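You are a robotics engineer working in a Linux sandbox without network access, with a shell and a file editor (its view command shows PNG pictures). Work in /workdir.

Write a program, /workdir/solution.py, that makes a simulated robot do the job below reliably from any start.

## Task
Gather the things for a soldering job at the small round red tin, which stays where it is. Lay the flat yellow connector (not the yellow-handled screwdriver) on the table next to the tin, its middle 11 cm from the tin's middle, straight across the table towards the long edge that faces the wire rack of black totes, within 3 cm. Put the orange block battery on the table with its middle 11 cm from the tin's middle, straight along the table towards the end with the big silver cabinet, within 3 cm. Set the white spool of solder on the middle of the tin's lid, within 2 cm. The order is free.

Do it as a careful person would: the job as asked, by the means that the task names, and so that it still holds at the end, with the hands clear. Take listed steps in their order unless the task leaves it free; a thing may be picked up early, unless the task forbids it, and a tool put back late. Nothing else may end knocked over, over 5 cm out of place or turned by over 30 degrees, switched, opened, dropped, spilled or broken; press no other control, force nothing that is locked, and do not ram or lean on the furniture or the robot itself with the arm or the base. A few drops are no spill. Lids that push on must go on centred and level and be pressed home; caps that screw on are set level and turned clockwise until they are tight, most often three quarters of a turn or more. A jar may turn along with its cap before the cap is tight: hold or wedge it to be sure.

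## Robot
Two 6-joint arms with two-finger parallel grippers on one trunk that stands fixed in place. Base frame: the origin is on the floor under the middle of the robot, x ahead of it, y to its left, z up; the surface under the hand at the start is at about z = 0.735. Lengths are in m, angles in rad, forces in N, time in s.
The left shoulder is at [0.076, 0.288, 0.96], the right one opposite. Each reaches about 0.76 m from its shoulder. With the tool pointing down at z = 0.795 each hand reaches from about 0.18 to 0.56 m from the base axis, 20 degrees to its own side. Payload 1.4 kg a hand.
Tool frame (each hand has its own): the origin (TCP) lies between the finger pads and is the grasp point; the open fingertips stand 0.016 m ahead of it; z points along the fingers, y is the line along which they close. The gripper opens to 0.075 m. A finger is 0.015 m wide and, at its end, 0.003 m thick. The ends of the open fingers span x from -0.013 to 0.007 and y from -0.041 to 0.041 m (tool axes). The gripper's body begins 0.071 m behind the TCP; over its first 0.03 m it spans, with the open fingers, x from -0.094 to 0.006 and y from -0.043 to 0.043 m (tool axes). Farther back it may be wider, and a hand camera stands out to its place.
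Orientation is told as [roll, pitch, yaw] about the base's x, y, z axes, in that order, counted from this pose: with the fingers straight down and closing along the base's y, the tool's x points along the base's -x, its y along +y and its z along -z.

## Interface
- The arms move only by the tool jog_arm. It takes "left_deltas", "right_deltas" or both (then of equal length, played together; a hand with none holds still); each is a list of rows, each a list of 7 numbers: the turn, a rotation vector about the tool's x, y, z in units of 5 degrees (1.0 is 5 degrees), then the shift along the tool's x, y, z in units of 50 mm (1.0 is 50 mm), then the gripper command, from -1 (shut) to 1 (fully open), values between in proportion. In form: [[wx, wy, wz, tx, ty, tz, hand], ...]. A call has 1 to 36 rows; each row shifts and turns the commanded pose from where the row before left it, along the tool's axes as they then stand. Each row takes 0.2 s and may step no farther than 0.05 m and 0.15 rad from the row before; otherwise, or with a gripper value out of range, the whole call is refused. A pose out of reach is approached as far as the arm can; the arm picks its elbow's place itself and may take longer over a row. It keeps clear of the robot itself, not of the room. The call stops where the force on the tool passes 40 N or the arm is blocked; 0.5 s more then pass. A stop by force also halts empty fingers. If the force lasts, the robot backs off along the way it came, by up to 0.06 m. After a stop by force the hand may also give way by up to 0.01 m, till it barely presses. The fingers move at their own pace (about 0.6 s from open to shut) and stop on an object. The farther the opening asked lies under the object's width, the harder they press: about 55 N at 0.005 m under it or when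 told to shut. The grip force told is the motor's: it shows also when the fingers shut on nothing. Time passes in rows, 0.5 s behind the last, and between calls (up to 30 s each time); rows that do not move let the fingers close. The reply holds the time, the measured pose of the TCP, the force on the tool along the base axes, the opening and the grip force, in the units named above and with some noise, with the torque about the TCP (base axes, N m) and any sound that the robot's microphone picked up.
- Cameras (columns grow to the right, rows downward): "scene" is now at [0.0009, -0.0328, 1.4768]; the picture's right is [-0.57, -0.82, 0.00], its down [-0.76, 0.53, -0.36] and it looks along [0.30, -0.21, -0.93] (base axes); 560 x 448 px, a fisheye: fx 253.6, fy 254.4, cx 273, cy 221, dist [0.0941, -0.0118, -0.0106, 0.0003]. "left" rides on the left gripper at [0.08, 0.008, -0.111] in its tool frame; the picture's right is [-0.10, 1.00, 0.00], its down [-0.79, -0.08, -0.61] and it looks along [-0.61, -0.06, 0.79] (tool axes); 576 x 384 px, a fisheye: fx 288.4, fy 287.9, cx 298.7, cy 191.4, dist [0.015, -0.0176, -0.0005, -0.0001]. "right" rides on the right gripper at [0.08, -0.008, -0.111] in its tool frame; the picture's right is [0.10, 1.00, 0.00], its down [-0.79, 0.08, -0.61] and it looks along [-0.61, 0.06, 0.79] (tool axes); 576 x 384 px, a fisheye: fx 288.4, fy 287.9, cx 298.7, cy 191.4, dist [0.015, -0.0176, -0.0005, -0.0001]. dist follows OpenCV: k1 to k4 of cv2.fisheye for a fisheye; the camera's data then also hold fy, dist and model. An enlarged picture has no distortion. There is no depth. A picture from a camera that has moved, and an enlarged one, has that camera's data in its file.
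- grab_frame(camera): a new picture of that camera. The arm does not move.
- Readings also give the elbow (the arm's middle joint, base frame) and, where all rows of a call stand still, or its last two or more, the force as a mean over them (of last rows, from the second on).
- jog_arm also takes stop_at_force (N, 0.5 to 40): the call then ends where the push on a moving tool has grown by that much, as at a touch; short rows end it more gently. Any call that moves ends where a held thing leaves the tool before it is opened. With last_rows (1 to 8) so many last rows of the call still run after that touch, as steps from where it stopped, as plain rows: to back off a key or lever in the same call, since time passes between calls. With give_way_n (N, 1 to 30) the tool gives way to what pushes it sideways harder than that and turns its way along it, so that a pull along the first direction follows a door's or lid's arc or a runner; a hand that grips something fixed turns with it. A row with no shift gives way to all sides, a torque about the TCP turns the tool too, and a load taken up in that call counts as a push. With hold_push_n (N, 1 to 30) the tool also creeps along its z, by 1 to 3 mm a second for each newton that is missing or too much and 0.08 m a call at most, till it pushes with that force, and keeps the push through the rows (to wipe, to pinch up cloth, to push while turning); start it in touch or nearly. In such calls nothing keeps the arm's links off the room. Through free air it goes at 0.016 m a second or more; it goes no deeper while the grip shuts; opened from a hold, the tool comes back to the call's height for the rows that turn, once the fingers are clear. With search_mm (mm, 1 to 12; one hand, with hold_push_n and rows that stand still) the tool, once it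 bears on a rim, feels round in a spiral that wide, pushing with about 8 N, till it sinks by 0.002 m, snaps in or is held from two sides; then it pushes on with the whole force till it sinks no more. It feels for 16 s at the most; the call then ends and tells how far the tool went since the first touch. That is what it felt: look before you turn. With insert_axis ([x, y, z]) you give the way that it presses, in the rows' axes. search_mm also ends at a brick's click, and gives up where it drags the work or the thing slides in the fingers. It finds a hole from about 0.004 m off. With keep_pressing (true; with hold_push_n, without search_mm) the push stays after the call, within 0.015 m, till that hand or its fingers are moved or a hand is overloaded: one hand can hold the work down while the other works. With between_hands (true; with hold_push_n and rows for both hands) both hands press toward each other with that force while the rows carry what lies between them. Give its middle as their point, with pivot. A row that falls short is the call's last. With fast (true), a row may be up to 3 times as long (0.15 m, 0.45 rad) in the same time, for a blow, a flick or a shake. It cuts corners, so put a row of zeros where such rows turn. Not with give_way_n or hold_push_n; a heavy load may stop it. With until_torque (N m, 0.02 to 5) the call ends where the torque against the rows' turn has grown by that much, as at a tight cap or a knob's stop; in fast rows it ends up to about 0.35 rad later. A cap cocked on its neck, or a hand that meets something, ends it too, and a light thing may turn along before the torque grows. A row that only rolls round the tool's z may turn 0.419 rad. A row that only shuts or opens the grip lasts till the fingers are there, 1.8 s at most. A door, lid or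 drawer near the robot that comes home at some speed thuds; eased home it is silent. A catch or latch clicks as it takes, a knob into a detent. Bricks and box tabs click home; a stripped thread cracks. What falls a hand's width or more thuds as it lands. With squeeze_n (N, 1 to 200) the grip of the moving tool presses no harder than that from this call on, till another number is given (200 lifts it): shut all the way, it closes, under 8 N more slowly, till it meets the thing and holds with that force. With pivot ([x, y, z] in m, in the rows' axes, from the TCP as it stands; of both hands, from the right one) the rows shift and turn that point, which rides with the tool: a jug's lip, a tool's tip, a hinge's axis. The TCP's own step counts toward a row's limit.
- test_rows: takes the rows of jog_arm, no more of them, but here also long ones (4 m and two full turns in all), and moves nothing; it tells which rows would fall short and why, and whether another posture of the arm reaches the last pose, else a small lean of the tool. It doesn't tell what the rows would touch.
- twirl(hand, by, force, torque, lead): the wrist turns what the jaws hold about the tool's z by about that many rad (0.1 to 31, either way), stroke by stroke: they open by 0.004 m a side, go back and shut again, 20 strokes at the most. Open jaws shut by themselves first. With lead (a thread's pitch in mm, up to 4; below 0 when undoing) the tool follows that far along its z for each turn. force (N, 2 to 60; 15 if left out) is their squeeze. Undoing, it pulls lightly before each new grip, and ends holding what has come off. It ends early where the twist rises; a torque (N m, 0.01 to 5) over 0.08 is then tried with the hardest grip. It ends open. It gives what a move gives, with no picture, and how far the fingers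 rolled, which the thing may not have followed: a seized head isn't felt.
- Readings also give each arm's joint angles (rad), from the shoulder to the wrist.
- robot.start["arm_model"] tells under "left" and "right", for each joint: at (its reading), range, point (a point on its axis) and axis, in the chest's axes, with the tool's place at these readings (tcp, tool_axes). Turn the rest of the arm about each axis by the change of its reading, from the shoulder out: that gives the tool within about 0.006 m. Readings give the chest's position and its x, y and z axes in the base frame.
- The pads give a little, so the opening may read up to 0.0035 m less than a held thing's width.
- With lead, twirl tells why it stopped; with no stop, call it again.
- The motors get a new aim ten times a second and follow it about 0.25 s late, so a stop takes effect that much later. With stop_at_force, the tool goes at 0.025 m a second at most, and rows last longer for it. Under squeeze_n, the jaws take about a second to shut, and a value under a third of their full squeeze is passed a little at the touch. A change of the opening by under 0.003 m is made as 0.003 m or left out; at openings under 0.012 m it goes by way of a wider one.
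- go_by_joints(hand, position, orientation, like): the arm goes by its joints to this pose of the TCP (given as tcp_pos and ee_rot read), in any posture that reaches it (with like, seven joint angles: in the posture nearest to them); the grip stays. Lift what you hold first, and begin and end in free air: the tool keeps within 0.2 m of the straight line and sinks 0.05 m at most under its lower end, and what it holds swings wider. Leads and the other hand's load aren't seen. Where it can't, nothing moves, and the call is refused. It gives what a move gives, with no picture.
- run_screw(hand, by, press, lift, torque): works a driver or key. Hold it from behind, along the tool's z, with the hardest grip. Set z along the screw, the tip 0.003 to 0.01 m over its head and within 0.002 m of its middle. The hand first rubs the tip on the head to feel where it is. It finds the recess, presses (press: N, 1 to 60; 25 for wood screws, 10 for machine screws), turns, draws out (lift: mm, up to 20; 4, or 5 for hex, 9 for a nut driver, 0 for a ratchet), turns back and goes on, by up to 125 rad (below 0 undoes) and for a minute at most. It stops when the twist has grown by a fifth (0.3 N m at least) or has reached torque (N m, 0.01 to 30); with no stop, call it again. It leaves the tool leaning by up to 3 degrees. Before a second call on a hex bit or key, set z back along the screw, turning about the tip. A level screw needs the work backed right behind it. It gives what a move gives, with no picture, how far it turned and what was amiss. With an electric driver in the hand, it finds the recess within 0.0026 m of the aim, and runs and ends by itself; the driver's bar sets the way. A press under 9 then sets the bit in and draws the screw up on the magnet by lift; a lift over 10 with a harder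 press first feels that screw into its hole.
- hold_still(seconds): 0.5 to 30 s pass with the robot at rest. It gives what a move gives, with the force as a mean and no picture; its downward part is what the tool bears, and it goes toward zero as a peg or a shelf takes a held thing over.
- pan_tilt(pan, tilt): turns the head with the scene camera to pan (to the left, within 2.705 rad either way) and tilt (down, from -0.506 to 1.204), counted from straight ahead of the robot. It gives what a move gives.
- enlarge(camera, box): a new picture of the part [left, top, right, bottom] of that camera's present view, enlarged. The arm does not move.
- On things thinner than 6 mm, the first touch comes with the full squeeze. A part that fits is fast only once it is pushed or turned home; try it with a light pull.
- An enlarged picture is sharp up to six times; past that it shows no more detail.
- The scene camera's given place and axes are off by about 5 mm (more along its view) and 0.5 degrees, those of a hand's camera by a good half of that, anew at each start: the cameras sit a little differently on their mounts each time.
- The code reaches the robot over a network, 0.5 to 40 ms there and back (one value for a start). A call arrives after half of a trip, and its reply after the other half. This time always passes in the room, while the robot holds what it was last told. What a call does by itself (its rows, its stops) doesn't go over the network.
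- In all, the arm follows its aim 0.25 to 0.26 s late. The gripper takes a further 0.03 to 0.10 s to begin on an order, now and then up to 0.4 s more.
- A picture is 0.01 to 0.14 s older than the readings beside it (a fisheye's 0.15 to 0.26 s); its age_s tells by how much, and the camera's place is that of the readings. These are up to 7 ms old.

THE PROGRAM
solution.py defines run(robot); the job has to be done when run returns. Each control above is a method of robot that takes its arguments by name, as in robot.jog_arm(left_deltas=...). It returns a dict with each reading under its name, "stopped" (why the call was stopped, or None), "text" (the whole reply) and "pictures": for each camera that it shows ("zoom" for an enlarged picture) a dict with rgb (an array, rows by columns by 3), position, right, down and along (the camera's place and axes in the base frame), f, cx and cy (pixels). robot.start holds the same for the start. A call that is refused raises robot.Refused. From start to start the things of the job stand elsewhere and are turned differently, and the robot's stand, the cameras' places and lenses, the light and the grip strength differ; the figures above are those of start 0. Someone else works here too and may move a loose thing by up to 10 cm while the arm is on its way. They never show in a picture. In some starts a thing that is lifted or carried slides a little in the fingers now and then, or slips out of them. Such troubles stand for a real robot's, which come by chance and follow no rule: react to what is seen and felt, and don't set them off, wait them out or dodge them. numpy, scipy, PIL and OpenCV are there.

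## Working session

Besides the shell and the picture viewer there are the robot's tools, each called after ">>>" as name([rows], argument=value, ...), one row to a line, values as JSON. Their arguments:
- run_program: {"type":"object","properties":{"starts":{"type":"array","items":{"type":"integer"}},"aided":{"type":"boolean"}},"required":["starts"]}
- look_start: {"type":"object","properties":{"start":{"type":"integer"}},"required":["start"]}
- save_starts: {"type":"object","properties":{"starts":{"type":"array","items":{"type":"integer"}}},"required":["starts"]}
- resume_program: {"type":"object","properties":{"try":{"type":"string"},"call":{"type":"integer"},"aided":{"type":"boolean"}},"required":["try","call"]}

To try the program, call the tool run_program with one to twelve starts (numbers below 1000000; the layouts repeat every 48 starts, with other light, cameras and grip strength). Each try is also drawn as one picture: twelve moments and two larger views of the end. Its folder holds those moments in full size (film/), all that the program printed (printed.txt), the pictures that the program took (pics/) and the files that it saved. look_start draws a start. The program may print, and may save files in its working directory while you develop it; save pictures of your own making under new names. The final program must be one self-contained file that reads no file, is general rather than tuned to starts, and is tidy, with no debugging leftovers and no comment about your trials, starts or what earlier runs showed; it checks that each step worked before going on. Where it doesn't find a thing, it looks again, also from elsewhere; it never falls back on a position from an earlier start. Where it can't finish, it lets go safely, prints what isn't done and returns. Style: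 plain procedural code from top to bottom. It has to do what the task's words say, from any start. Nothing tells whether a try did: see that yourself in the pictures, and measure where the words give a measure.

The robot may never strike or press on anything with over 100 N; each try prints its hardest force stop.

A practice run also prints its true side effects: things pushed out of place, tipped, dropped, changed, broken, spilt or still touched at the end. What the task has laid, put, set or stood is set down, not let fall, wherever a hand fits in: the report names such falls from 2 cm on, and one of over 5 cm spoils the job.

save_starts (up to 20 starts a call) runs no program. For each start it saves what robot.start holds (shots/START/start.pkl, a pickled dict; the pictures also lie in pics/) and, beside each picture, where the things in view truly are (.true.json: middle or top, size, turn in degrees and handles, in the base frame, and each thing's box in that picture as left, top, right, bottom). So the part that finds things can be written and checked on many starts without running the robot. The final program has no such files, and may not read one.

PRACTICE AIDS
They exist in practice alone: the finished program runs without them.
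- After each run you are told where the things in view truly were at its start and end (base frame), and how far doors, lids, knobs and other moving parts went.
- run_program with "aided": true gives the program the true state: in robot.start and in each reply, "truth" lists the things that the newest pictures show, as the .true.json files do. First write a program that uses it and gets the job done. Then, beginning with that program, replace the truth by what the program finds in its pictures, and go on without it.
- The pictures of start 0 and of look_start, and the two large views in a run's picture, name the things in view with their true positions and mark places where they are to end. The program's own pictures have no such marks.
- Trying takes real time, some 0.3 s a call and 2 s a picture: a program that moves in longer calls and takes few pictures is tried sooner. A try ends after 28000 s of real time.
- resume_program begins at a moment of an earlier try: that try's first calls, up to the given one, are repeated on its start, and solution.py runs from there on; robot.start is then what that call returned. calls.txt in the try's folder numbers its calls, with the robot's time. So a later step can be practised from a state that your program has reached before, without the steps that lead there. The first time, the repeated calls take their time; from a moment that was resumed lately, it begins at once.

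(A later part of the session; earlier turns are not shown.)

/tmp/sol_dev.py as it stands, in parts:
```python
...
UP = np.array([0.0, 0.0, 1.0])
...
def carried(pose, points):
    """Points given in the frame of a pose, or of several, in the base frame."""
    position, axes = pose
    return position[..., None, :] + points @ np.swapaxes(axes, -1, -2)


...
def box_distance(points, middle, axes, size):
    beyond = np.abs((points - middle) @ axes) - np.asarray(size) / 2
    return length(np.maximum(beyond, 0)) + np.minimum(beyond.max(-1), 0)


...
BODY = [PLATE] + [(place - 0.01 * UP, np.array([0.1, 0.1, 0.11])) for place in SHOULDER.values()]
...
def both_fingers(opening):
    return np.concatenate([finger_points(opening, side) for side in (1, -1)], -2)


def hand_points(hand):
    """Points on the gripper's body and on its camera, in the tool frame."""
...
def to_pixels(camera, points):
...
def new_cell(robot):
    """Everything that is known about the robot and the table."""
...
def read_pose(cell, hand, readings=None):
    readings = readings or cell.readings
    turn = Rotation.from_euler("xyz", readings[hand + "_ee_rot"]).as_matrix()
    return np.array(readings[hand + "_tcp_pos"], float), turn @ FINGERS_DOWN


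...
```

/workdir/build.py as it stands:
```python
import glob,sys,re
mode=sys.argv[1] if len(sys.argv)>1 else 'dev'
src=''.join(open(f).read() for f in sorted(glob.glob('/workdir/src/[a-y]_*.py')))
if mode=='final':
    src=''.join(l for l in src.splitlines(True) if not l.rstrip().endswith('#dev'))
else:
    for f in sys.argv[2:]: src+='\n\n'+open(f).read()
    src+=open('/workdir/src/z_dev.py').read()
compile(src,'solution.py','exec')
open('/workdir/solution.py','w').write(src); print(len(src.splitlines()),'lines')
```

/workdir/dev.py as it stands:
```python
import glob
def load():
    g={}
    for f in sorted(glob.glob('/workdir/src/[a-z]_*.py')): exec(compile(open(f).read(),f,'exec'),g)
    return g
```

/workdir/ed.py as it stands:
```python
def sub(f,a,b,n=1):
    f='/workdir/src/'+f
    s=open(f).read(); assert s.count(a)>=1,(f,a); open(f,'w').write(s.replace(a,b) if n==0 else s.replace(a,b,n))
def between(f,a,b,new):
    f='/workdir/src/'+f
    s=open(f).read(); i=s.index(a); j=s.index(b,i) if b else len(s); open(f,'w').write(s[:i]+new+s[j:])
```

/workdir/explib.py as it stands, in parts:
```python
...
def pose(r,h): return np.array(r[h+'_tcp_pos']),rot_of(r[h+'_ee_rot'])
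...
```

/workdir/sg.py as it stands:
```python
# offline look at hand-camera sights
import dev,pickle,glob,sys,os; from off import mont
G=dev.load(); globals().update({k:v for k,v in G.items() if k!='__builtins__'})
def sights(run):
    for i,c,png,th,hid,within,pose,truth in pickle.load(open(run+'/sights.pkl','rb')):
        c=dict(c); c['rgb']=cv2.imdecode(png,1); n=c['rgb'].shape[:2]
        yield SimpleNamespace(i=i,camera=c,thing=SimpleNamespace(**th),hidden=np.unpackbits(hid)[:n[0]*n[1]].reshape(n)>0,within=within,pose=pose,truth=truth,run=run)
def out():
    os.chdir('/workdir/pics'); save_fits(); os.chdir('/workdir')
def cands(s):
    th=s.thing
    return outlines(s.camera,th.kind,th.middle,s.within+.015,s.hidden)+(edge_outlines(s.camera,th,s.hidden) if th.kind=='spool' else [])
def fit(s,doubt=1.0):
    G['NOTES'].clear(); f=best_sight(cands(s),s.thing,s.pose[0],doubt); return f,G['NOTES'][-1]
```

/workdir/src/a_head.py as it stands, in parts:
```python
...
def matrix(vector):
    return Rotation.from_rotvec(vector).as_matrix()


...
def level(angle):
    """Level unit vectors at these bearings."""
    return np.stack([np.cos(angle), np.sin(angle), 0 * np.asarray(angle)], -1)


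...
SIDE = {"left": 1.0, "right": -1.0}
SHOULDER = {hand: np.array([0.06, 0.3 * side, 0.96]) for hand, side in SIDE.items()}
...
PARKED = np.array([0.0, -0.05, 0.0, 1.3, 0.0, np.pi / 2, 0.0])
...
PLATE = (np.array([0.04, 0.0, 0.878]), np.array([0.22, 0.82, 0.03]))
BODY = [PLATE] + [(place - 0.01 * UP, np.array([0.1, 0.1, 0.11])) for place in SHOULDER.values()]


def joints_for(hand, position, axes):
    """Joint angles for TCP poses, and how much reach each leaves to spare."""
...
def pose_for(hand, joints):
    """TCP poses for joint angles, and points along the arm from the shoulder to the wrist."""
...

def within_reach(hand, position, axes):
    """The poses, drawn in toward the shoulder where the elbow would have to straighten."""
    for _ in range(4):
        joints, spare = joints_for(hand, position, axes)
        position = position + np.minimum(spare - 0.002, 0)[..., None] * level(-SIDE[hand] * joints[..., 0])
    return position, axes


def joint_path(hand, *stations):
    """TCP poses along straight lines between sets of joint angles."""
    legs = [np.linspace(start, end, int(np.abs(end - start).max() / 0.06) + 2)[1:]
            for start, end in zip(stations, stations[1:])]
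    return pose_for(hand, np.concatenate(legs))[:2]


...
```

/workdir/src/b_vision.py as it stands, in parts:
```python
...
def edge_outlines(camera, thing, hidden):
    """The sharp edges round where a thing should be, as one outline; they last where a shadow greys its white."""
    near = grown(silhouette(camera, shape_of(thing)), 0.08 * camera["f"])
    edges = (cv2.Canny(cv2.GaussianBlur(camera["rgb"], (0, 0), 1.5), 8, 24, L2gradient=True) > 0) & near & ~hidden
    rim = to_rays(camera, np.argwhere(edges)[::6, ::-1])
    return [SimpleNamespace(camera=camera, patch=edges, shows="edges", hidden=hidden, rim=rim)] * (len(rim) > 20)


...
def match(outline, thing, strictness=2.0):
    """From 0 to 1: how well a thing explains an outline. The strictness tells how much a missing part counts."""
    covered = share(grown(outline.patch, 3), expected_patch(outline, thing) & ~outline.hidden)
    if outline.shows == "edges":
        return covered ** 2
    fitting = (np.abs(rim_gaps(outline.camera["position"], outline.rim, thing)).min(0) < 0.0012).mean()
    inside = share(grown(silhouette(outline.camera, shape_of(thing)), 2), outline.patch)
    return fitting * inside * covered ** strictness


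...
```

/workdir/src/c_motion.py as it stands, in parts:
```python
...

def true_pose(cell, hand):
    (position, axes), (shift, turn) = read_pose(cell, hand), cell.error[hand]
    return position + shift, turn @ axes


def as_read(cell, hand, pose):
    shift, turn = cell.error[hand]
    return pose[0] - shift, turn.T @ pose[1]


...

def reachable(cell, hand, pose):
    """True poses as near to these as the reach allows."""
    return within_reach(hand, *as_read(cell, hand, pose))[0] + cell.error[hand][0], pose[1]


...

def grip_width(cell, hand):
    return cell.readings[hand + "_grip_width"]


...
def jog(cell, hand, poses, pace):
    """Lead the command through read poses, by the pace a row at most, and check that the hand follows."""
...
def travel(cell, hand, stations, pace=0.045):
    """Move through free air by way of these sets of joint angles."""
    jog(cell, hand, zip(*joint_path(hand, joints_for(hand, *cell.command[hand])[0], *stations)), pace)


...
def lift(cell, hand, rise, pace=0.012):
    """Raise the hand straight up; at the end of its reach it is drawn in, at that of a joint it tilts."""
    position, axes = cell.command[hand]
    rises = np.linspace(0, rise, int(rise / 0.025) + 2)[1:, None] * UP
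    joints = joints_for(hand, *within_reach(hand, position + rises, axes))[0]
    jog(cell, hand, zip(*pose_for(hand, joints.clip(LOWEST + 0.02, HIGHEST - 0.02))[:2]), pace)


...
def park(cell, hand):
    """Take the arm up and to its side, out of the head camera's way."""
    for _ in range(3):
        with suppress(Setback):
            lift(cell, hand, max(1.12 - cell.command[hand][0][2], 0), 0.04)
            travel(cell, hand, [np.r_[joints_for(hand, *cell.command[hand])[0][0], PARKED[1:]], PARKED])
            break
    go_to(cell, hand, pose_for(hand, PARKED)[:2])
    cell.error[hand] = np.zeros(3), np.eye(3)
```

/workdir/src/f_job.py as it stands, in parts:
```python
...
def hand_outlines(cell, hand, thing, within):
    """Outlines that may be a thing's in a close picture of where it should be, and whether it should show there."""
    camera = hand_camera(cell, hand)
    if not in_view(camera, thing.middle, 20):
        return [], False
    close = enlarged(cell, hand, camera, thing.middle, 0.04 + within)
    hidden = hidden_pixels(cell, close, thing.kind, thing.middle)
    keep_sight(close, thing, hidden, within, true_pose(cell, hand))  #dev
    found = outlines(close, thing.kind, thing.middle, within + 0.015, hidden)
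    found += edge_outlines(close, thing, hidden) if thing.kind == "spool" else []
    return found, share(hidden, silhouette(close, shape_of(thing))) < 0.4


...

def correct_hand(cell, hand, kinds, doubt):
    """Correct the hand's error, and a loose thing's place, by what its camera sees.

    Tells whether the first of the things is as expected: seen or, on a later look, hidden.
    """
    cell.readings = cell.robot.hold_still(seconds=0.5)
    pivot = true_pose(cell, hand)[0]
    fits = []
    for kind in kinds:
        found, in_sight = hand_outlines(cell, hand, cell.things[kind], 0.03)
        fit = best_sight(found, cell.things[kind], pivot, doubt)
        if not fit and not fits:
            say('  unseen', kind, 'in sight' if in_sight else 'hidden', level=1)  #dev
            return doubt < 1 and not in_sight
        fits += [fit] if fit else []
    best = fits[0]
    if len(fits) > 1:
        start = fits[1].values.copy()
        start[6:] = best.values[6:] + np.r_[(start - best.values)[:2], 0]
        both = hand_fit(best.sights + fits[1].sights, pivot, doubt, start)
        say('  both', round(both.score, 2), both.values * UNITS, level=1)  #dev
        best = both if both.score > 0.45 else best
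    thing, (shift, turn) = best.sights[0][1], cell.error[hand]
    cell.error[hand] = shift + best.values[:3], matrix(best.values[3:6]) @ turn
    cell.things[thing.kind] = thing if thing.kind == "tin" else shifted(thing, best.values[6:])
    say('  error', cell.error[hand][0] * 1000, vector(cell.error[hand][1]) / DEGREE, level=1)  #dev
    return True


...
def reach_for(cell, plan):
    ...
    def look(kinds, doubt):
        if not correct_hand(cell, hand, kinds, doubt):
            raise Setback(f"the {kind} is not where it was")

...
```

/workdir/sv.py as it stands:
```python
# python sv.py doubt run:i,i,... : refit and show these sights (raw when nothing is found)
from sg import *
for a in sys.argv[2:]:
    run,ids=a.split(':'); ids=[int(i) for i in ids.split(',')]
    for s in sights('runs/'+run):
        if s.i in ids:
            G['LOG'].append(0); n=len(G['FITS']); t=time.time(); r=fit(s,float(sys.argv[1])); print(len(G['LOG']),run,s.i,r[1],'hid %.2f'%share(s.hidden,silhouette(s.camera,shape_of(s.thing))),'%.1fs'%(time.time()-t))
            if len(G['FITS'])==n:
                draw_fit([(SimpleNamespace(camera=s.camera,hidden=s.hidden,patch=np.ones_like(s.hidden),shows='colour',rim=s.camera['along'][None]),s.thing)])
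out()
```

View /workdir/pics/a.jpg

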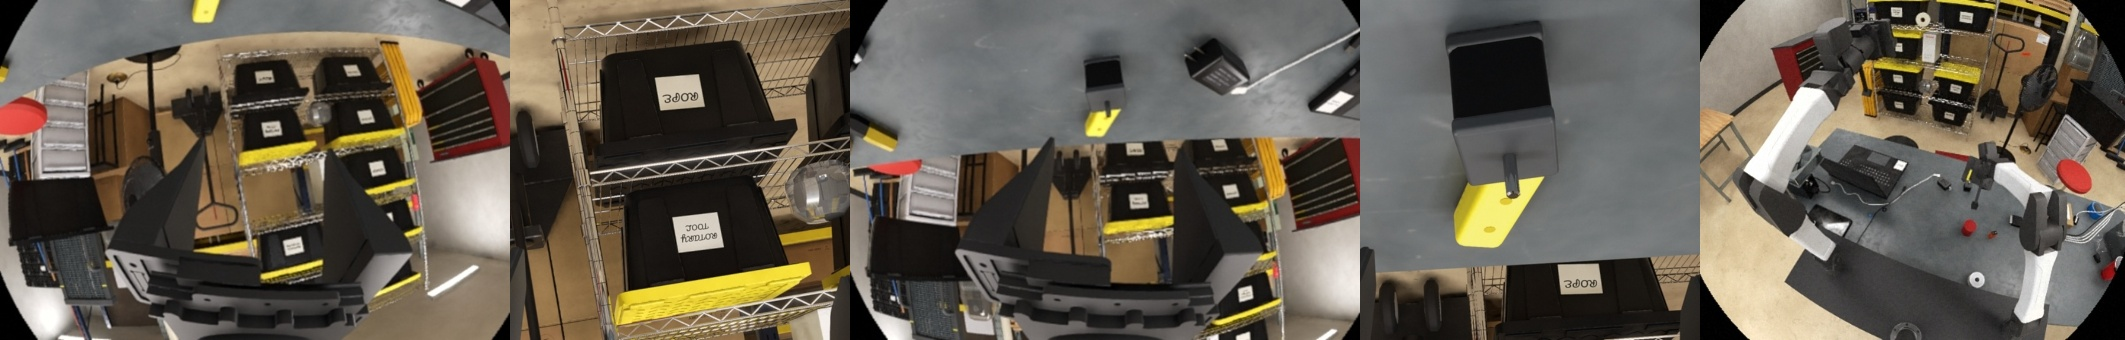

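```bash
cd /workdir && cat > x_look.py <<'EOF'
def run(robot):
    ims=[]
    for i in range(12):
        p = robot.grab_frame(camera="right")["pictures"]["right"]
        ims.append(cv2.resize(p["rgb"][..., ::-1],(288,192))); print(i,p["age_s"],np.round(np.array(p["position"])*1000),np.round(np.array(p["along"])*100))
        if i in (3,7):
            r = robot.hold_still(seconds=0.5); print(r["t"], r["right_tcp_pos"], r["right_ee_rot"], r["right_joint angles"], r["right_force"])
        else: time.sleep(0.13)
    cv2.imwrite("seq.jpg", np.vstack([np.hstack(ims[:6]),np.hstack(ims[6:])]))
EOF
python build.py dev x_look.py
```

```text
1639 lines
```

>>> resume_program(try="015_start54", call=111)

```text
start 54: the program ran to its end; ended at 165 s after 14 calls; force stops 0; side effects: none; picture: runs/017_start54/film.png
truly, at the start (base frame, m): thermocouple connector middle [0.713, -0.055, 0.746], turned -104.0 degrees; work table top [0.59, -0.2, 0.735], turned -90.0 degrees; block battery middle [0.372, 0.074, 0.759], turned 117.0 degrees; solder spool middle [0.214, -0.178, 0.75], turned 102.0 degrees; flux tin lid middle [0.41, -0.1, 0.788], turned -90.0 degrees; flux tin middle [0.41, -0.1, 0.763], turned -90.0 degrees; rubber grommet middle [0.379, 0.275, 0.738], turned -90.0 degrees; splice connector middle [0.325, 0.32, 0.74], turned -70.0 degrees; motor connector middle [0.525, -0.314, 0.745], turned -90.0 degrees; data plug middle [0.526, 0.235, 0.739], turned -90.0 degrees; usb cable middle [0.461, 0.325, 0.737]; power adapter middle [0.606, 0.052, 0.749], turned 60.0 degrees; stepper motor middle [0.63, -0.055, 0.764], turned -80.0 degrees; usb plug middle [0.658, 0.11, 0.738], turned -80.0 degrees; laptop lid middle [0.408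, 0.467, 0.871], turned to 107.0 degrees (shut 0.0, open 135.0); blower rotor middle [0.225, 0.442, 1.144], turned to 0.0 degrees (shut 0.0, open 360.0)
truly, at the end (base frame, m): thermocouple connector middle [0.713, -0.055, 0.746], turned -104.0 degrees; work table top [0.59, -0.2, 0.735], turned -90.0 degrees; block battery middle [0.417, -0.209, 0.759], turned 121.0 degrees; solder spool middle [0.214, -0.178, 0.75], turned 102.0 degrees; flux tin lid middle [0.41, -0.1, 0.788], turned -90.0 degrees; stepper motor middle [0.63, -0.055, 0.764], turned -80.0 degrees; power adapter middle [0.606, 0.052, 0.749], turned 60.0 degrees; flux tin middle [0.41, -0.1, 0.763], turned -90.0 degrees; usb plug middle [0.658, 0.11, 0.738], turned -80.0 degrees; motor connector middle [0.525, -0.314, 0.745], turned -90.0 degrees; data plug middle [0.526, 0.235, 0.739], turned -90.0 degrees; screwdriver middle [0.639, -0.403, 0.747], turned -160.0 degrees; rubber grommet middle [0.379, 0.275, 0.738], turned -90.0 degrees; blower rotor middle [0.225, 0.442, 1.144], turned to 0.0 degrees (shut 0.0, open 360.0); usb cable middle [0.461, 0.325, 0.737]
truly, parts that move: laptop lid turns from 0 (shut) to 135 (open) degrees: 107 at the start, 107 to 107 on the way, 107 at the end; blower rotor turns from 0 (shut) to 360 (open) degrees: 0 at the start, 0 to 0 on the way, 0 at the end; carton lid turns from 0 (shut) to 150 (open) degrees: -0 at the start, -0 to -0 on the way, -0 at the end
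0 0.236 [480. -73. 922.] [ 91.  11. -40.]
1 0.249 [478. -74. 916.] [ 90.  11. -42.]
2 0.229 [478. -74. 912.] [ 89.  11. -43.]
3 0.243 [478. -74. 918.] [ 90.  11. -42.]
163.2 [0.6037, -0.0576, 0.8605] [0.121, -0.487, -0.043] [0.417, 1.232, 0.0, 0.401, 1.018, 1.67, 0.407] [8.2, 4.0, 0.7]
4 0.256 [481. -73. 920.] [ 91.  11. -40.]
5 0.236 [481. -73. 920.] [ 91.  11. -40.]
6 0.25 [481. -73. 920.] [ 91.  11. -40.]
7 0.23 [481. -73. 920.] [ 91.  11. -40.]
164.8 [0.604, -0.0576, 0.8606] [0.121, -0.487, -0.043] [0.417, 1.232, 0.0, 0.401, 1.016, 1.67, 0.407] [8.3, 4.0, 0.1]
8 0.243 [481. -73. 920.] [ 91.  11. -40.]
9 0.256 [480. -73. 919.] [ 91.  11. -41.]
10 0.236 [480. -73. 919.] [ 91.  11. -41.]
11 0.25 [480. -73. 919.] [ 91.  11. -41.]
```

View /workdir/runs/017_start54/seq.jpg

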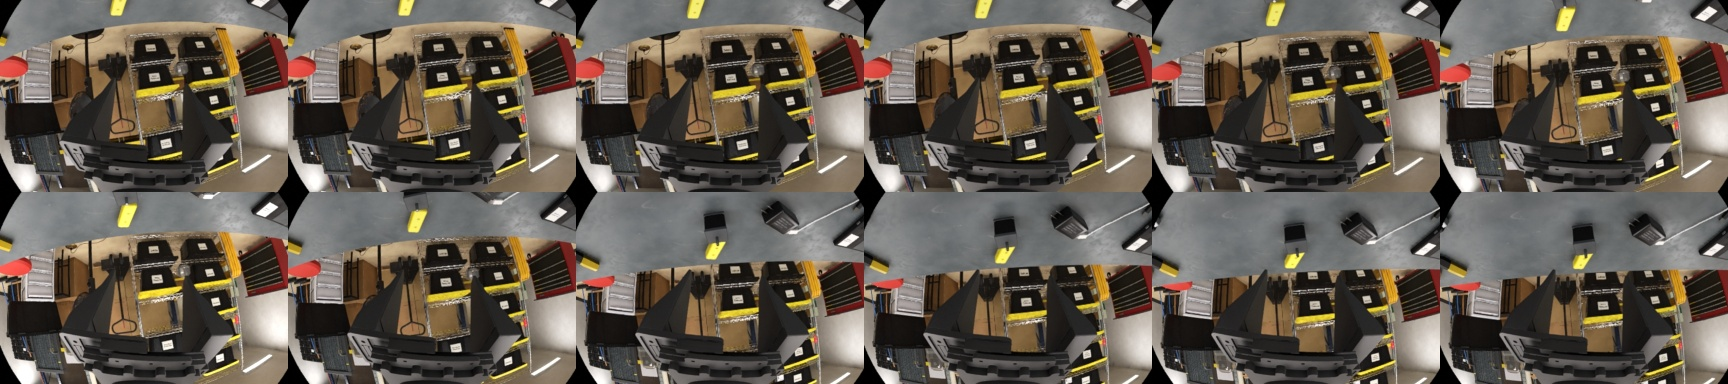

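```bash
cd /workdir && cat > x_look.py <<'EOF'
def run(robot):
    ims=[]
    cell=new_cell(robot); pose=read_pose(cell,"right")
    for i in range(6):
        p = robot.grab_frame(camera="scene")["pictures"]["scene"]
        z = robot.enlarge(camera="scene",box=[270,150,450,330])["pictures"]["zoom"]
        im=z["rgb"][..., ::-1].copy()
        for q in to_pixels(z,carried(pose,np.r_[hand_points("right"),both_fingers(0.075)])): cv2.circle(im,tuple(int(v) for v in q),1,(255,0,255),-1)
        ims.append(cv2.resize(im,(330,330)))
        time.sleep(0.5)
    cv2.imwrite("seq.jpg", np.hstack(ims))
EOF
python build.py dev x_look.py
```

```text
1641 lines
```

>>> resume_program(try="015_start54", call=111)

```text
start 54: the program ran to its end; ended at 165 s after 12 calls; force stops 0; side effects: none; picture: runs/018_start54/film.png
truly, at the start (base frame, m): thermocouple connector middle [0.713, -0.055, 0.746], turned -104.0 degrees; work table top [0.59, -0.2, 0.735], turned -90.0 degrees; block battery middle [0.372, 0.074, 0.759], turned 117.0 degrees; solder spool middle [0.214, -0.178, 0.75], turned 102.0 degrees; flux tin lid middle [0.41, -0.1, 0.788], turned -90.0 degrees; flux tin middle [0.41, -0.1, 0.763], turned -90.0 degrees; rubber grommet middle [0.379, 0.275, 0.738], turned -90.0 degrees; splice connector middle [0.325, 0.32, 0.74], turned -70.0 degrees; motor connector middle [0.525, -0.314, 0.745], turned -90.0 degrees; data plug middle [0.526, 0.235, 0.739], turned -90.0 degrees; usb cable middle [0.461, 0.325, 0.737]; power adapter middle [0.606, 0.052, 0.749], turned 60.0 degrees; stepper motor middle [0.63, -0.055, 0.764], turned -80.0 degrees; usb plug middle [0.658, 0.11, 0.738], turned -80.0 degrees; laptop lid middle [0.408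, 0.467, 0.871], turned to 107.0 degrees (shut 0.0, open 135.0); blower rotor middle [0.225, 0.442, 1.144], turned to 0.0 degrees (shut 0.0, open 360.0)
truly, at the end (base frame, m): thermocouple connector middle [0.713, -0.055, 0.746], turned -104.0 degrees; work table top [0.59, -0.2, 0.735], turned -90.0 degrees; block battery middle [0.417, -0.209, 0.759], turned 121.0 degrees; solder spool middle [0.214, -0.178, 0.75], turned 102.0 degrees; flux tin lid middle [0.41, -0.1, 0.788], turned -90.0 degrees; stepper motor middle [0.63, -0.055, 0.764], turned -80.0 degrees; power adapter middle [0.606, 0.052, 0.749], turned 60.0 degrees; flux tin middle [0.41, -0.1, 0.763], turned -90.0 degrees; usb plug middle [0.658, 0.11, 0.738], turned -80.0 degrees; motor connector middle [0.525, -0.314, 0.745], turned -90.0 degrees; data plug middle [0.526, 0.235, 0.739], turned -90.0 degrees; screwdriver middle [0.639, -0.403, 0.747], turned -160.0 degrees; blower rotor middle [0.225, 0.442, 1.144], turned to 0.0 degrees (shut 0.0, open 360.0); usb cable middle [0.461, 0.325, 0.737]
truly, parts that move: laptop lid turns from 0 (shut) to 135 (open) degrees: 107 at the start, 107 to 107 on the way, 107 at the end; blower rotor turns from 0 (shut) to 360 (open) degrees: 0 at the start, 0 to 0 on the way, 0 at the end
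```

View /workdir/runs/018_start54/seq.jpg

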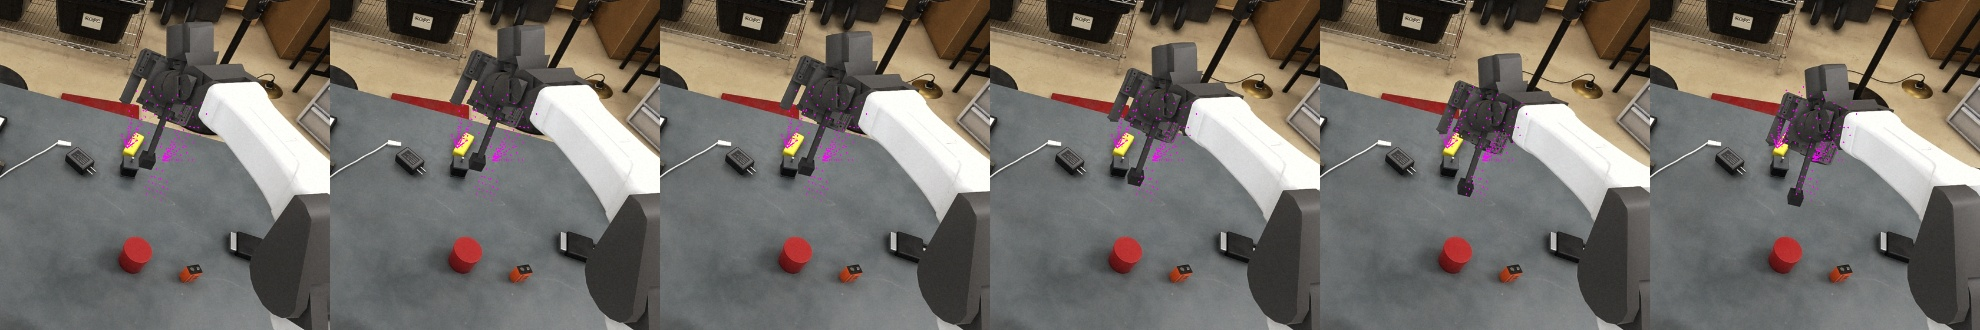

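```bash
cd /workdir && python - <<'EOF'
import pickle,numpy as np
np.set_printoptions(precision=3,suppress=True,linewidth=200)
L=pickle.load(open('runs/015_start78/log.pkl','rb'))
for i in list(range(222,235)):
    n,k,r=L[i]
    kk={a:(len(b) if isinstance(b,list) and a.endswith('deltas') else np.round(b,3) if isinstance(b,list) else b) for a,b in k.items()}
    print(i,n,str(kk)[:150])
    if 'left_tcp_pos' in r: print('   ',r['t'],r['left_tcp_pos'],r['left_ee_rot'],r['left_joint angles'],r.get('stopped'),'|',r['text'].split('head pan')[1][25:])
EOF
grep -h "STOP" runs/015_*/notes.txt | cut -c1-120 | sort | uniq -c | sort -rn | head -20
```

```text
222 jog_arm {'left_deltas': 5}
    326.6 [0.1911, 0.3917, 0.7707] [0.021, 0.656, 0.632] [-0.607, 0.782, 0.0, 2.033, 0.983, 1.578, 0.017] None | 
223 hold_still {'seconds': 0.5}
    327.6 [0.1906, 0.3915, 0.7702] [0.019, 0.66, 0.631] [-0.609, 0.785, 0.0, 2.033, 0.983, 1.578, 0.017] None | 
224 enlarge {'camera': 'left', 'box': array([162,  37, 438, 313])}
225 jog_arm {'left_deltas': 8}
    329.1 [0.1902, 0.3912, 0.7974] [0.021, 0.668, 0.633] [-0.609, 0.707, 0.0, 2.033, 1.07, 1.576, 0.017] None | 
226 go_by_joints {'hand': 'left', 'position': array([0.19 , 0.391, 0.797]), 'orientation': array([0.021, 0.668, 0.633]), 'like': array([-0.609,  0.707,  0.   ,  2.033,
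    329.9 [0.1903, 0.3911, 0.7973] [0.021, 0.668, 0.632] [-0.609, 0.707, 0.0, 2.033, 1.07, 1.576, 0.019] None | 
227 jog_arm {'left_deltas': 13}
    330.6 [0.1901, 0.391, 0.7977] [0.021, 0.67, 0.632] [-0.609, 0.707, 0.0, 2.033, 1.072, 1.578, 0.019] None | 
228 go_by_joints {'hand': 'left', 'position': array([0.19 , 0.391, 0.798]), 'orientation': array([0.021, 0.67 , 0.632]), 'like': array([-0.609,  0.707,  0.   ,  2.033,
    331.3 [0.1903, 0.3907, 0.7975] [0.021, 0.67, 0.63] [-0.607, 0.707, 0.0, 2.033, 1.072, 1.576, 0.019] None | 
229 jog_arm {'left_deltas': 13}
    332.1 [0.1902, 0.3908, 0.7976] [0.021, 0.67, 0.63] [-0.607, 0.707, 0.0, 2.033, 1.072, 1.576, 0.019] None | 
230 go_by_joints {'hand': 'left', 'position': array([0.19 , 0.391, 0.798]), 'orientation': array([0.021, 0.67 , 0.63 ]), 'like': array([-0.607,  0.707,  0.   ,  2.033,
    332.8 [0.1902, 0.3908, 0.7976] [0.021, 0.67, 0.63] [-0.607, 0.707, 0.0, 2.033, 1.072, 1.576, 0.019] None | 
231 jog_arm {'left_deltas': 13}
    333.5 [0.1902, 0.3908, 0.7976] [0.021, 0.67, 0.63] [-0.607, 0.707, 0.0, 2.033, 1.072, 1.576, 0.019] None | 
232 go_by_joints {'hand': 'left', 'position': array([0.19 , 0.391, 0.798]), 'orientation': array([0.021, 0.67 , 0.63 ]), 'like': array([-0.607,  0.707,  0.   ,  2.033,
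    334.3 [0.1902, 0.3908, 0.7976] [0.021, 0.67, 0.63] [-0.607, 0.707, 0.0, 2.033, 1.072, 1.576, 0.019] None | 
233 go_by_joints {'hand': 'left', 'position': array([0.522, 0.3  , 1.392]), 'orientation': array([ 3.142, -1.25 ,  3.142]), 'like': array([-0.   , -0.05 , -0.   ,  1.3
    335.6 [0.5072, 0.3005, 1.4229] [-3.136, -1.15, 3.134] [-0.003, -0.072, 0.0, 1.285, -0.063, 1.567, 0.003] None | 
234 pan_tilt {'pan': 0.07059589794428389, 'tilt': 0.85}
    336.6 [0.5186, 0.299, 1.4011] [-3.133, -1.224, 3.128] [0.0, -0.054, 0.0, 1.29, -0.014, 1.566, 0.005] None | 
      1 [360] STOP right stopped in row 29 (right hand): the arm was blocked; the commanded pose is now the measured one [ 3.3  
      1 [286] STOP right stopped in row 31 (right hand): the arm was blocked; the commanded pose is now the measured one [ 5.7  
      1 [238] STOP right None [ 2.8  1.2 -2.2] [ 3.9  0.8 30. ]
      1 [232] STOP left None [ 0.8  0.3 -0.4] [133.3  92.6 240. ]
      1 [230] STOP left None [-0.2  0.5 -1.2] [133.1  93.  240. ]
      1 [228] STOP left None [-0.4  0.4 -1.9] [133.3  93.2 240.3]
      1 [226] STOP left None [ 2.1  0.6 -1.6] [ 1.   1.4 51.4]
      1 [211] STOP right stopped in row 31 (right hand): the arm was blocked; the commanded pose is now the measured one [5.3 1.
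      1 [162] STOP right stopped in row 29 (right hand): the arm was blocked; the commanded pose is now the measured one [ 4.5  
```

```bash
cd /workdir && python build.py dev >/dev/null && python - <<'EOF'
import dev,pickle
G=dev.load(); globals().update({k:v for k,v in G.items() if k!='__builtins__'})
np.set_printoptions(precision=1,suppress=True,linewidth=200)
L=pickle.load(open('runs/015_start78/log.pkl','rb'))
def show(i):
    r=L[i][2]; p=read_pose(None,'left',r)
    o=[]
    for rise in (0,0.01,0.025,0.05,0.08,0.11,0.15):
        P=carried((p[0]+rise*UP,p[1]),np.r_[hand_points('left'),both_fingers(0.047)])
        d=np.array([box_distance(P,m,np.eye(3),s) for m,s in BODY]); j=np.unravel_index(d.argmin(),d.shape)
        o.append(f"{d.min()*1000:.0f}({j[0]},{j[1]})")
    print(i,p[0]*1000,*o)
for i in (114,151,187,223,225,263,266): 
    if 'left_tcp_pos' in L[i][2]: show(i)
print(len(hand_points('left')))
EOF
```

```text
114 [193.  393.3 778.1] 37(0,17) 44(0,17) 56(0,84) 41(0,78) 24(0,66) 19(0,66) 32(0,66)
151 [194.  393.6 773.5] 44(0,17) 49(0,17) 60(0,17) 50(0,113) 30(0,66) 24(0,66) 32(0,66)
187 [191.8 392.3 778.5] 35(0,17) 43(0,17) 50(0,126) 35(0,120) 19(0,108) 15(0,66) 29(0,68)
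223 [190.6 391.5 770.2] 29(0,17) 36(0,17) 49(0,17) 39(0,120) 22(0,72) 14(0,66) 23(0,66)
225 [190.2 391.2 797.4] 51(0,17) 46(0,126) 37(0,120) 23(0,114) 13(0,66) 14(0,66) 44(0,70)
263 [195.6 394.7 771.5] 44(0,17) 49(0,17) 59(0,17) 53(0,113) 33(0,66) 26(0,66) 32(0,66)
266 [195.  394.7 805.7] 62(0,119) 56(0,77) 46(0,71) 30(0,66) 25(0,66) 29(0,66) 57(0,70)
65
```

```bash
cd /workdir && cat ed.py && python - <<'EOF'
from ed import *
sub('a_head.py','''def within_reach(hand, position, axes):
    """The poses, drawn in toward the shoulder where the elbow would have to straighten."""
    for _ in range(4):
        joints, spare = joints_for(hand, position, axes)
        position = position + np.minimum(spare - 0.002, 0)[..., None] * level(-SIDE[hand] * joints[..., 0])
    return position, axes


def joint_path(hand, *stations):
    """TCP poses along straight lines between sets of joint angles."""
    legs = [np.linspace(start, end, int(np.abs(end - start).max() / 0.06) + 2)[1:]
            for start, end in zip(stations, stations[1:])]
    return pose_for(hand, np.concatenate(legs))[:2]
''','''def within_reach(hand, position, axes, reserve=0.0):
    """The poses, drawn in toward the shoulder where the elbow would have to straighten."""
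    for _ in range(4):
        joints, spare = joints_for(hand, position, axes)
        position = position + np.minimum(spare - 0.002 - reserve, 0)[..., None] * level(-SIDE[hand] * joints[..., 0])
    return position, axes


def risen(hand, position, axes, rise):
    """The poses raised. Near the plate they also move ahead, and at the end of the reach they are drawn in."""
    ahead = np.minimum(CLEAR_OF_PLATE - position[..., :1], rise - 0.025).clip(0)
    return within_reach(hand, position + rise * UP + ahead * level(0.0), axes)


def joint_path(hand, *stations):
    """TCP poses along straight lines between sets of joint angles, closer together where each line ends."""
    legs = []
    for start, end in zip(stations, stations[1:]):
        parts = np.sin(np.linspace(0, np.pi / 2, int(np.abs(end - start).max() / 0.045) + 2)[1:, None])
        legs.append(start + parts * (end - start))
    return pose_for(hand, np.concatenate(legs))[:2]
''')
sub('a_head.py','''for place in SHOULDER.values()]

''','''for place in SHOULDER.values()]
CLEAR_OF_PLATE = 0.23

''')
between('c_motion.py','def reachable(cell','def grip_width','''def as_true(cell, hand, pose):
    shift, turn = cell.error[hand]
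    return pose[0] + shift, turn @ pose[1]


def raised(cell, hand, pose, rise):
    return as_true(cell, hand, risen(hand, *as_read(cell, hand, pose), rise))


def backed(cell, hand, pose, back):
    """True poses drawn back along the fingers; the farther, the more they are upright and the elbow is bent."""
    axes = matrix(np.cross(UP, pose[1][..., 2]) * back / 0.3) @ pose[1]
    read = as_read(cell, hand, (pose[0] - back * axes[..., 2], axes))
    return as_true(cell, hand, within_reach(hand, *read, reserve=0.1 * back))


''')
sub('c_motion.py','''def true_pose(cell, hand):
    (position, axes), (shift, turn) = read_pose(cell, hand), cell.error[hand]
    return position + shift, turn @ axes
''','''def true_pose(cell, hand):
    return as_true(cell, hand, read_pose(cell, hand))
''')
sub('c_motion.py','''    """Raise the hand straight up; at the end of its reach it is drawn in, at that of a joint it tilts."""
    position, axes = cell.command[hand]
    rises = np.linspace(0, rise, int(rise / 0.025) + 2)[1:, None] * UP
    joints = joints_for(hand, *within_reach(hand, position + rises, axes))[0]
''','''    """Raise the hand. It tilts where a joint comes to the end of its range."""
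    rises = np.linspace(0, rise, int(rise / 0.025) + 2)[1:, None]
    joints = joints_for(hand, *risen(hand, *cell.command[hand], rises))[0]
''')
sub('c_motion.py','''    """Take the arm up and to its side, out of the head camera's way."""
    for _ in range(3):
        with suppress(Setback):
            lift(cell, hand, max(1.12 - cell.command[hand][0][2], 0), 0.04)
            travel(cell, hand, [np.r_[joints_for(hand, *cell.command[hand])[0][0], PARKED[1:]], PARKED])
            break
''','''    """Take the arm up and to its side, out of the head camera's way. Where it is held up, it backs off first."""
    for _ in range(4):
        with suppress(Setback):
            lift(cell, hand, max(1.12 - cell.command[hand][0][2], 0), 0.04)
            travel(cell, hand, [np.r_[joints_for(hand, *cell.command[hand])[0][0], PARKED[1:]], PARKED])
            break
        with suppress(Setback):
            position, axes = cell.command[hand]
            jog(cell, hand, [within_reach(hand, position - 0.03 * axes[:, 2], axes)], 0.01)
''')
sub('f_job.py','''if thing.kind == "spool" else []''','''if thing.kind in ("spool", "battery") else []''')
sub('b_vision.py','''as one outline; they last where a shadow greys its white."""''','''as one outline; they last where a shadow spoils its colour."""''')
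EOF
grep -n "reachable" src/*.py; python build.py dev; python sv.py 0.4 015_start78:116,153,189,225,265; python sv.py 1 015_start78:106,141,178;
```

```text
def sub(f,a,b,n=1):
    f='/workdir/src/'+f
    s=open(f).read(); assert s.count(a)>=1,(f,a); open(f,'w').write(s.replace(a,b) if n==0 else s.replace(a,b,n))
def between(f,a,b,new):
    f='/workdir/src/'+f
    s=open(f).read(); i=s.index(a); j=s.index(b,i) if b else len(s); open(f,'w').write(s[:i]+new+s[j:])
src/d_survey.py:78:    reachable = np.minimum(*(apart(top["spots"], place) for place in SHOULDER.values())) < 0.9
src/d_survey.py:79:    free = top["seen"] & reachable & ~grown(behind_robot(cell, top), -3)
1638 lines
1 015_start78 116 [1]   saw battery (0.14, 'whole', array([-0.3, -0.1, -0.8, -0. ,  0. ,  0. ,  0.1,  0. , -0.2])) hid 0.00 0.3s
2 015_start78 153 [2]   saw battery (0.1, 'whole', array([ 0.2, -0.6, -0.9,  0. , -0. , -0. , -0. ,  0.1,  0.2])) hid 0.00 0.1s
3 015_start78 189 [3]   saw battery (0.22, 'whole', array([ 0.1, -0.8, -0.8, -0. ,  0. , -0. , -0. ,  0.2,  0.1])) hid 0.00 0.2s
4 015_start78 225 [4]   saw battery (0.1, 'whole', array([ 0.5, -0.6, -1. ,  0. ,  0. , -0.1, -0.1,  0.1,  0.3])) hid 0.00 0.1s
5 015_start78 265 [5]   saw battery (0.55, 'whole', array([ 0.2, -0.2, -1.2, -0. , -0. ,  0. ,  0.1,  0.1, -0.1])) hid 0.00 0.2s
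1 015_start78 106 [1]   saw battery (0.97, 'whole', array([ 3.2, -1.8,  0.3,  1.3, -2.2,  0.3, -0.6, -0.1, -1.6])) hid 0.00 0.4s
2 015_start78 141 [2]   saw battery (0.98, 'whole', array([ 3.4,  0.7, -2.8,  0.6, -1.7,  0.3, -0.6,  0.9, -1.5])) hid 0.00 0.4s
3 015_start78 178 [3]   saw battery (0.93, 'whole', array([ 6.4,  2.8, -1.7,  0.5, -0.6,  0.4, -1.1, -0.3, -1.6])) hid 0.00 0.4s
```

```bash
cd /workdir && sed -i "s/if th.kind=='spool' else/if th.kind in ('spool','battery') else/" sg.py && python sv.py 0.4 015_start78:116,153,189,225,265; python sv.py 1 015_start78:106,141,178
```

```text
1 015_start78 116 [1]   saw battery (1.0, 'edges', array([-0.9, -0.1,  0. ,  0. , -0.1, -0. , -0.5, -0.3,  0.1])) hid 0.00 0.3s
2 015_start78 153 [2]   saw battery (1.0, 'edges', array([-0. , -0.6, -0.1,  0. , -0.1,  0.1, -0.4,  0.1, -0.8])) hid 0.00 0.3s
3 015_start78 189 [3]   saw battery (1.0, 'edges', array([-0.1, -0.3, -0.3,  0.1, -0.1, -0.3, -0.2,  0.5,  1.6])) hid 0.00 0.4s
4 015_start78 225 [4]   saw battery (0.99, 'edges', array([ 0.3, -0.6, -0. ,  0. , -0.1, -0.2, -0.1, -0.2,  1.4])) hid 0.00 0.2s
5 015_start78 265 [5]   saw battery (1.0, 'edges', array([ 0. , -0.6, -2.2,  0.1,  0. , -0. , -0.1,  0.2,  0.2])) hid 0.00 0.4s
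1 015_start78 106 [1]   saw battery (0.97, 'whole', array([ 3.2, -1.8,  0.3,  1.3, -2.2,  0.3, -0.6, -0.1, -1.6])) hid 0.00 0.7s
2 015_start78 141 [2]   saw battery (0.98, 'whole', array([ 3.4,  0.7, -2.8,  0.6, -1.7,  0.3, -0.6,  0.9, -1.5])) hid 0.00 0.7s
3 015_start78 178 [3]   saw battery (1.0, 'edges', array([ 7.6,  4.5, -3.3, -0.5, -1.3,  0.1,  1.6, -0.5, -1.8])) hid 0.00 0.6s
```

```bash
cd /workdir && python - <<'EOF'
from ed import *
sub('b_vision.py','''        return covered ** 2
''','''        return 0.85 * covered ** 2
''')
sub('f_job.py','''def correct_hand(cell, hand, kinds, doubt):''','''def correct_hand(cell, hand, kinds, doubt, settling=0.5):''')
sub('f_job.py','''    cell.readings = cell.robot.hold_still(seconds=0.5)
    pivot''','''    cell.readings = cell.robot.hold_still(seconds=settling)
    pivot''')
sub('f_job.py','''        if not correct_hand(cell, hand, kinds, doubt):
''','''        if not any(correct_hand(cell, hand, kinds, doubt, settling) for settling in (0.5, 3.0)):
''')
EOF
python build.py dev
cat > res.py <<'EOF'
# python res.py RUNPREFIX : errors from the last truths and setbacks
import pickle,sys,glob,numpy as np,re
for d in sorted(glob.glob('runs/'+sys.argv[1]+'*')):
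    notes=open(d+'/notes.txt').read().splitlines()
    print(d, len(notes), '|', '; '.join(l[:70] for l in notes if re.search('SETBACK|STOP|Traceback|unseen.*in sight',l)))
EOF
```

```text
1638 lines
```

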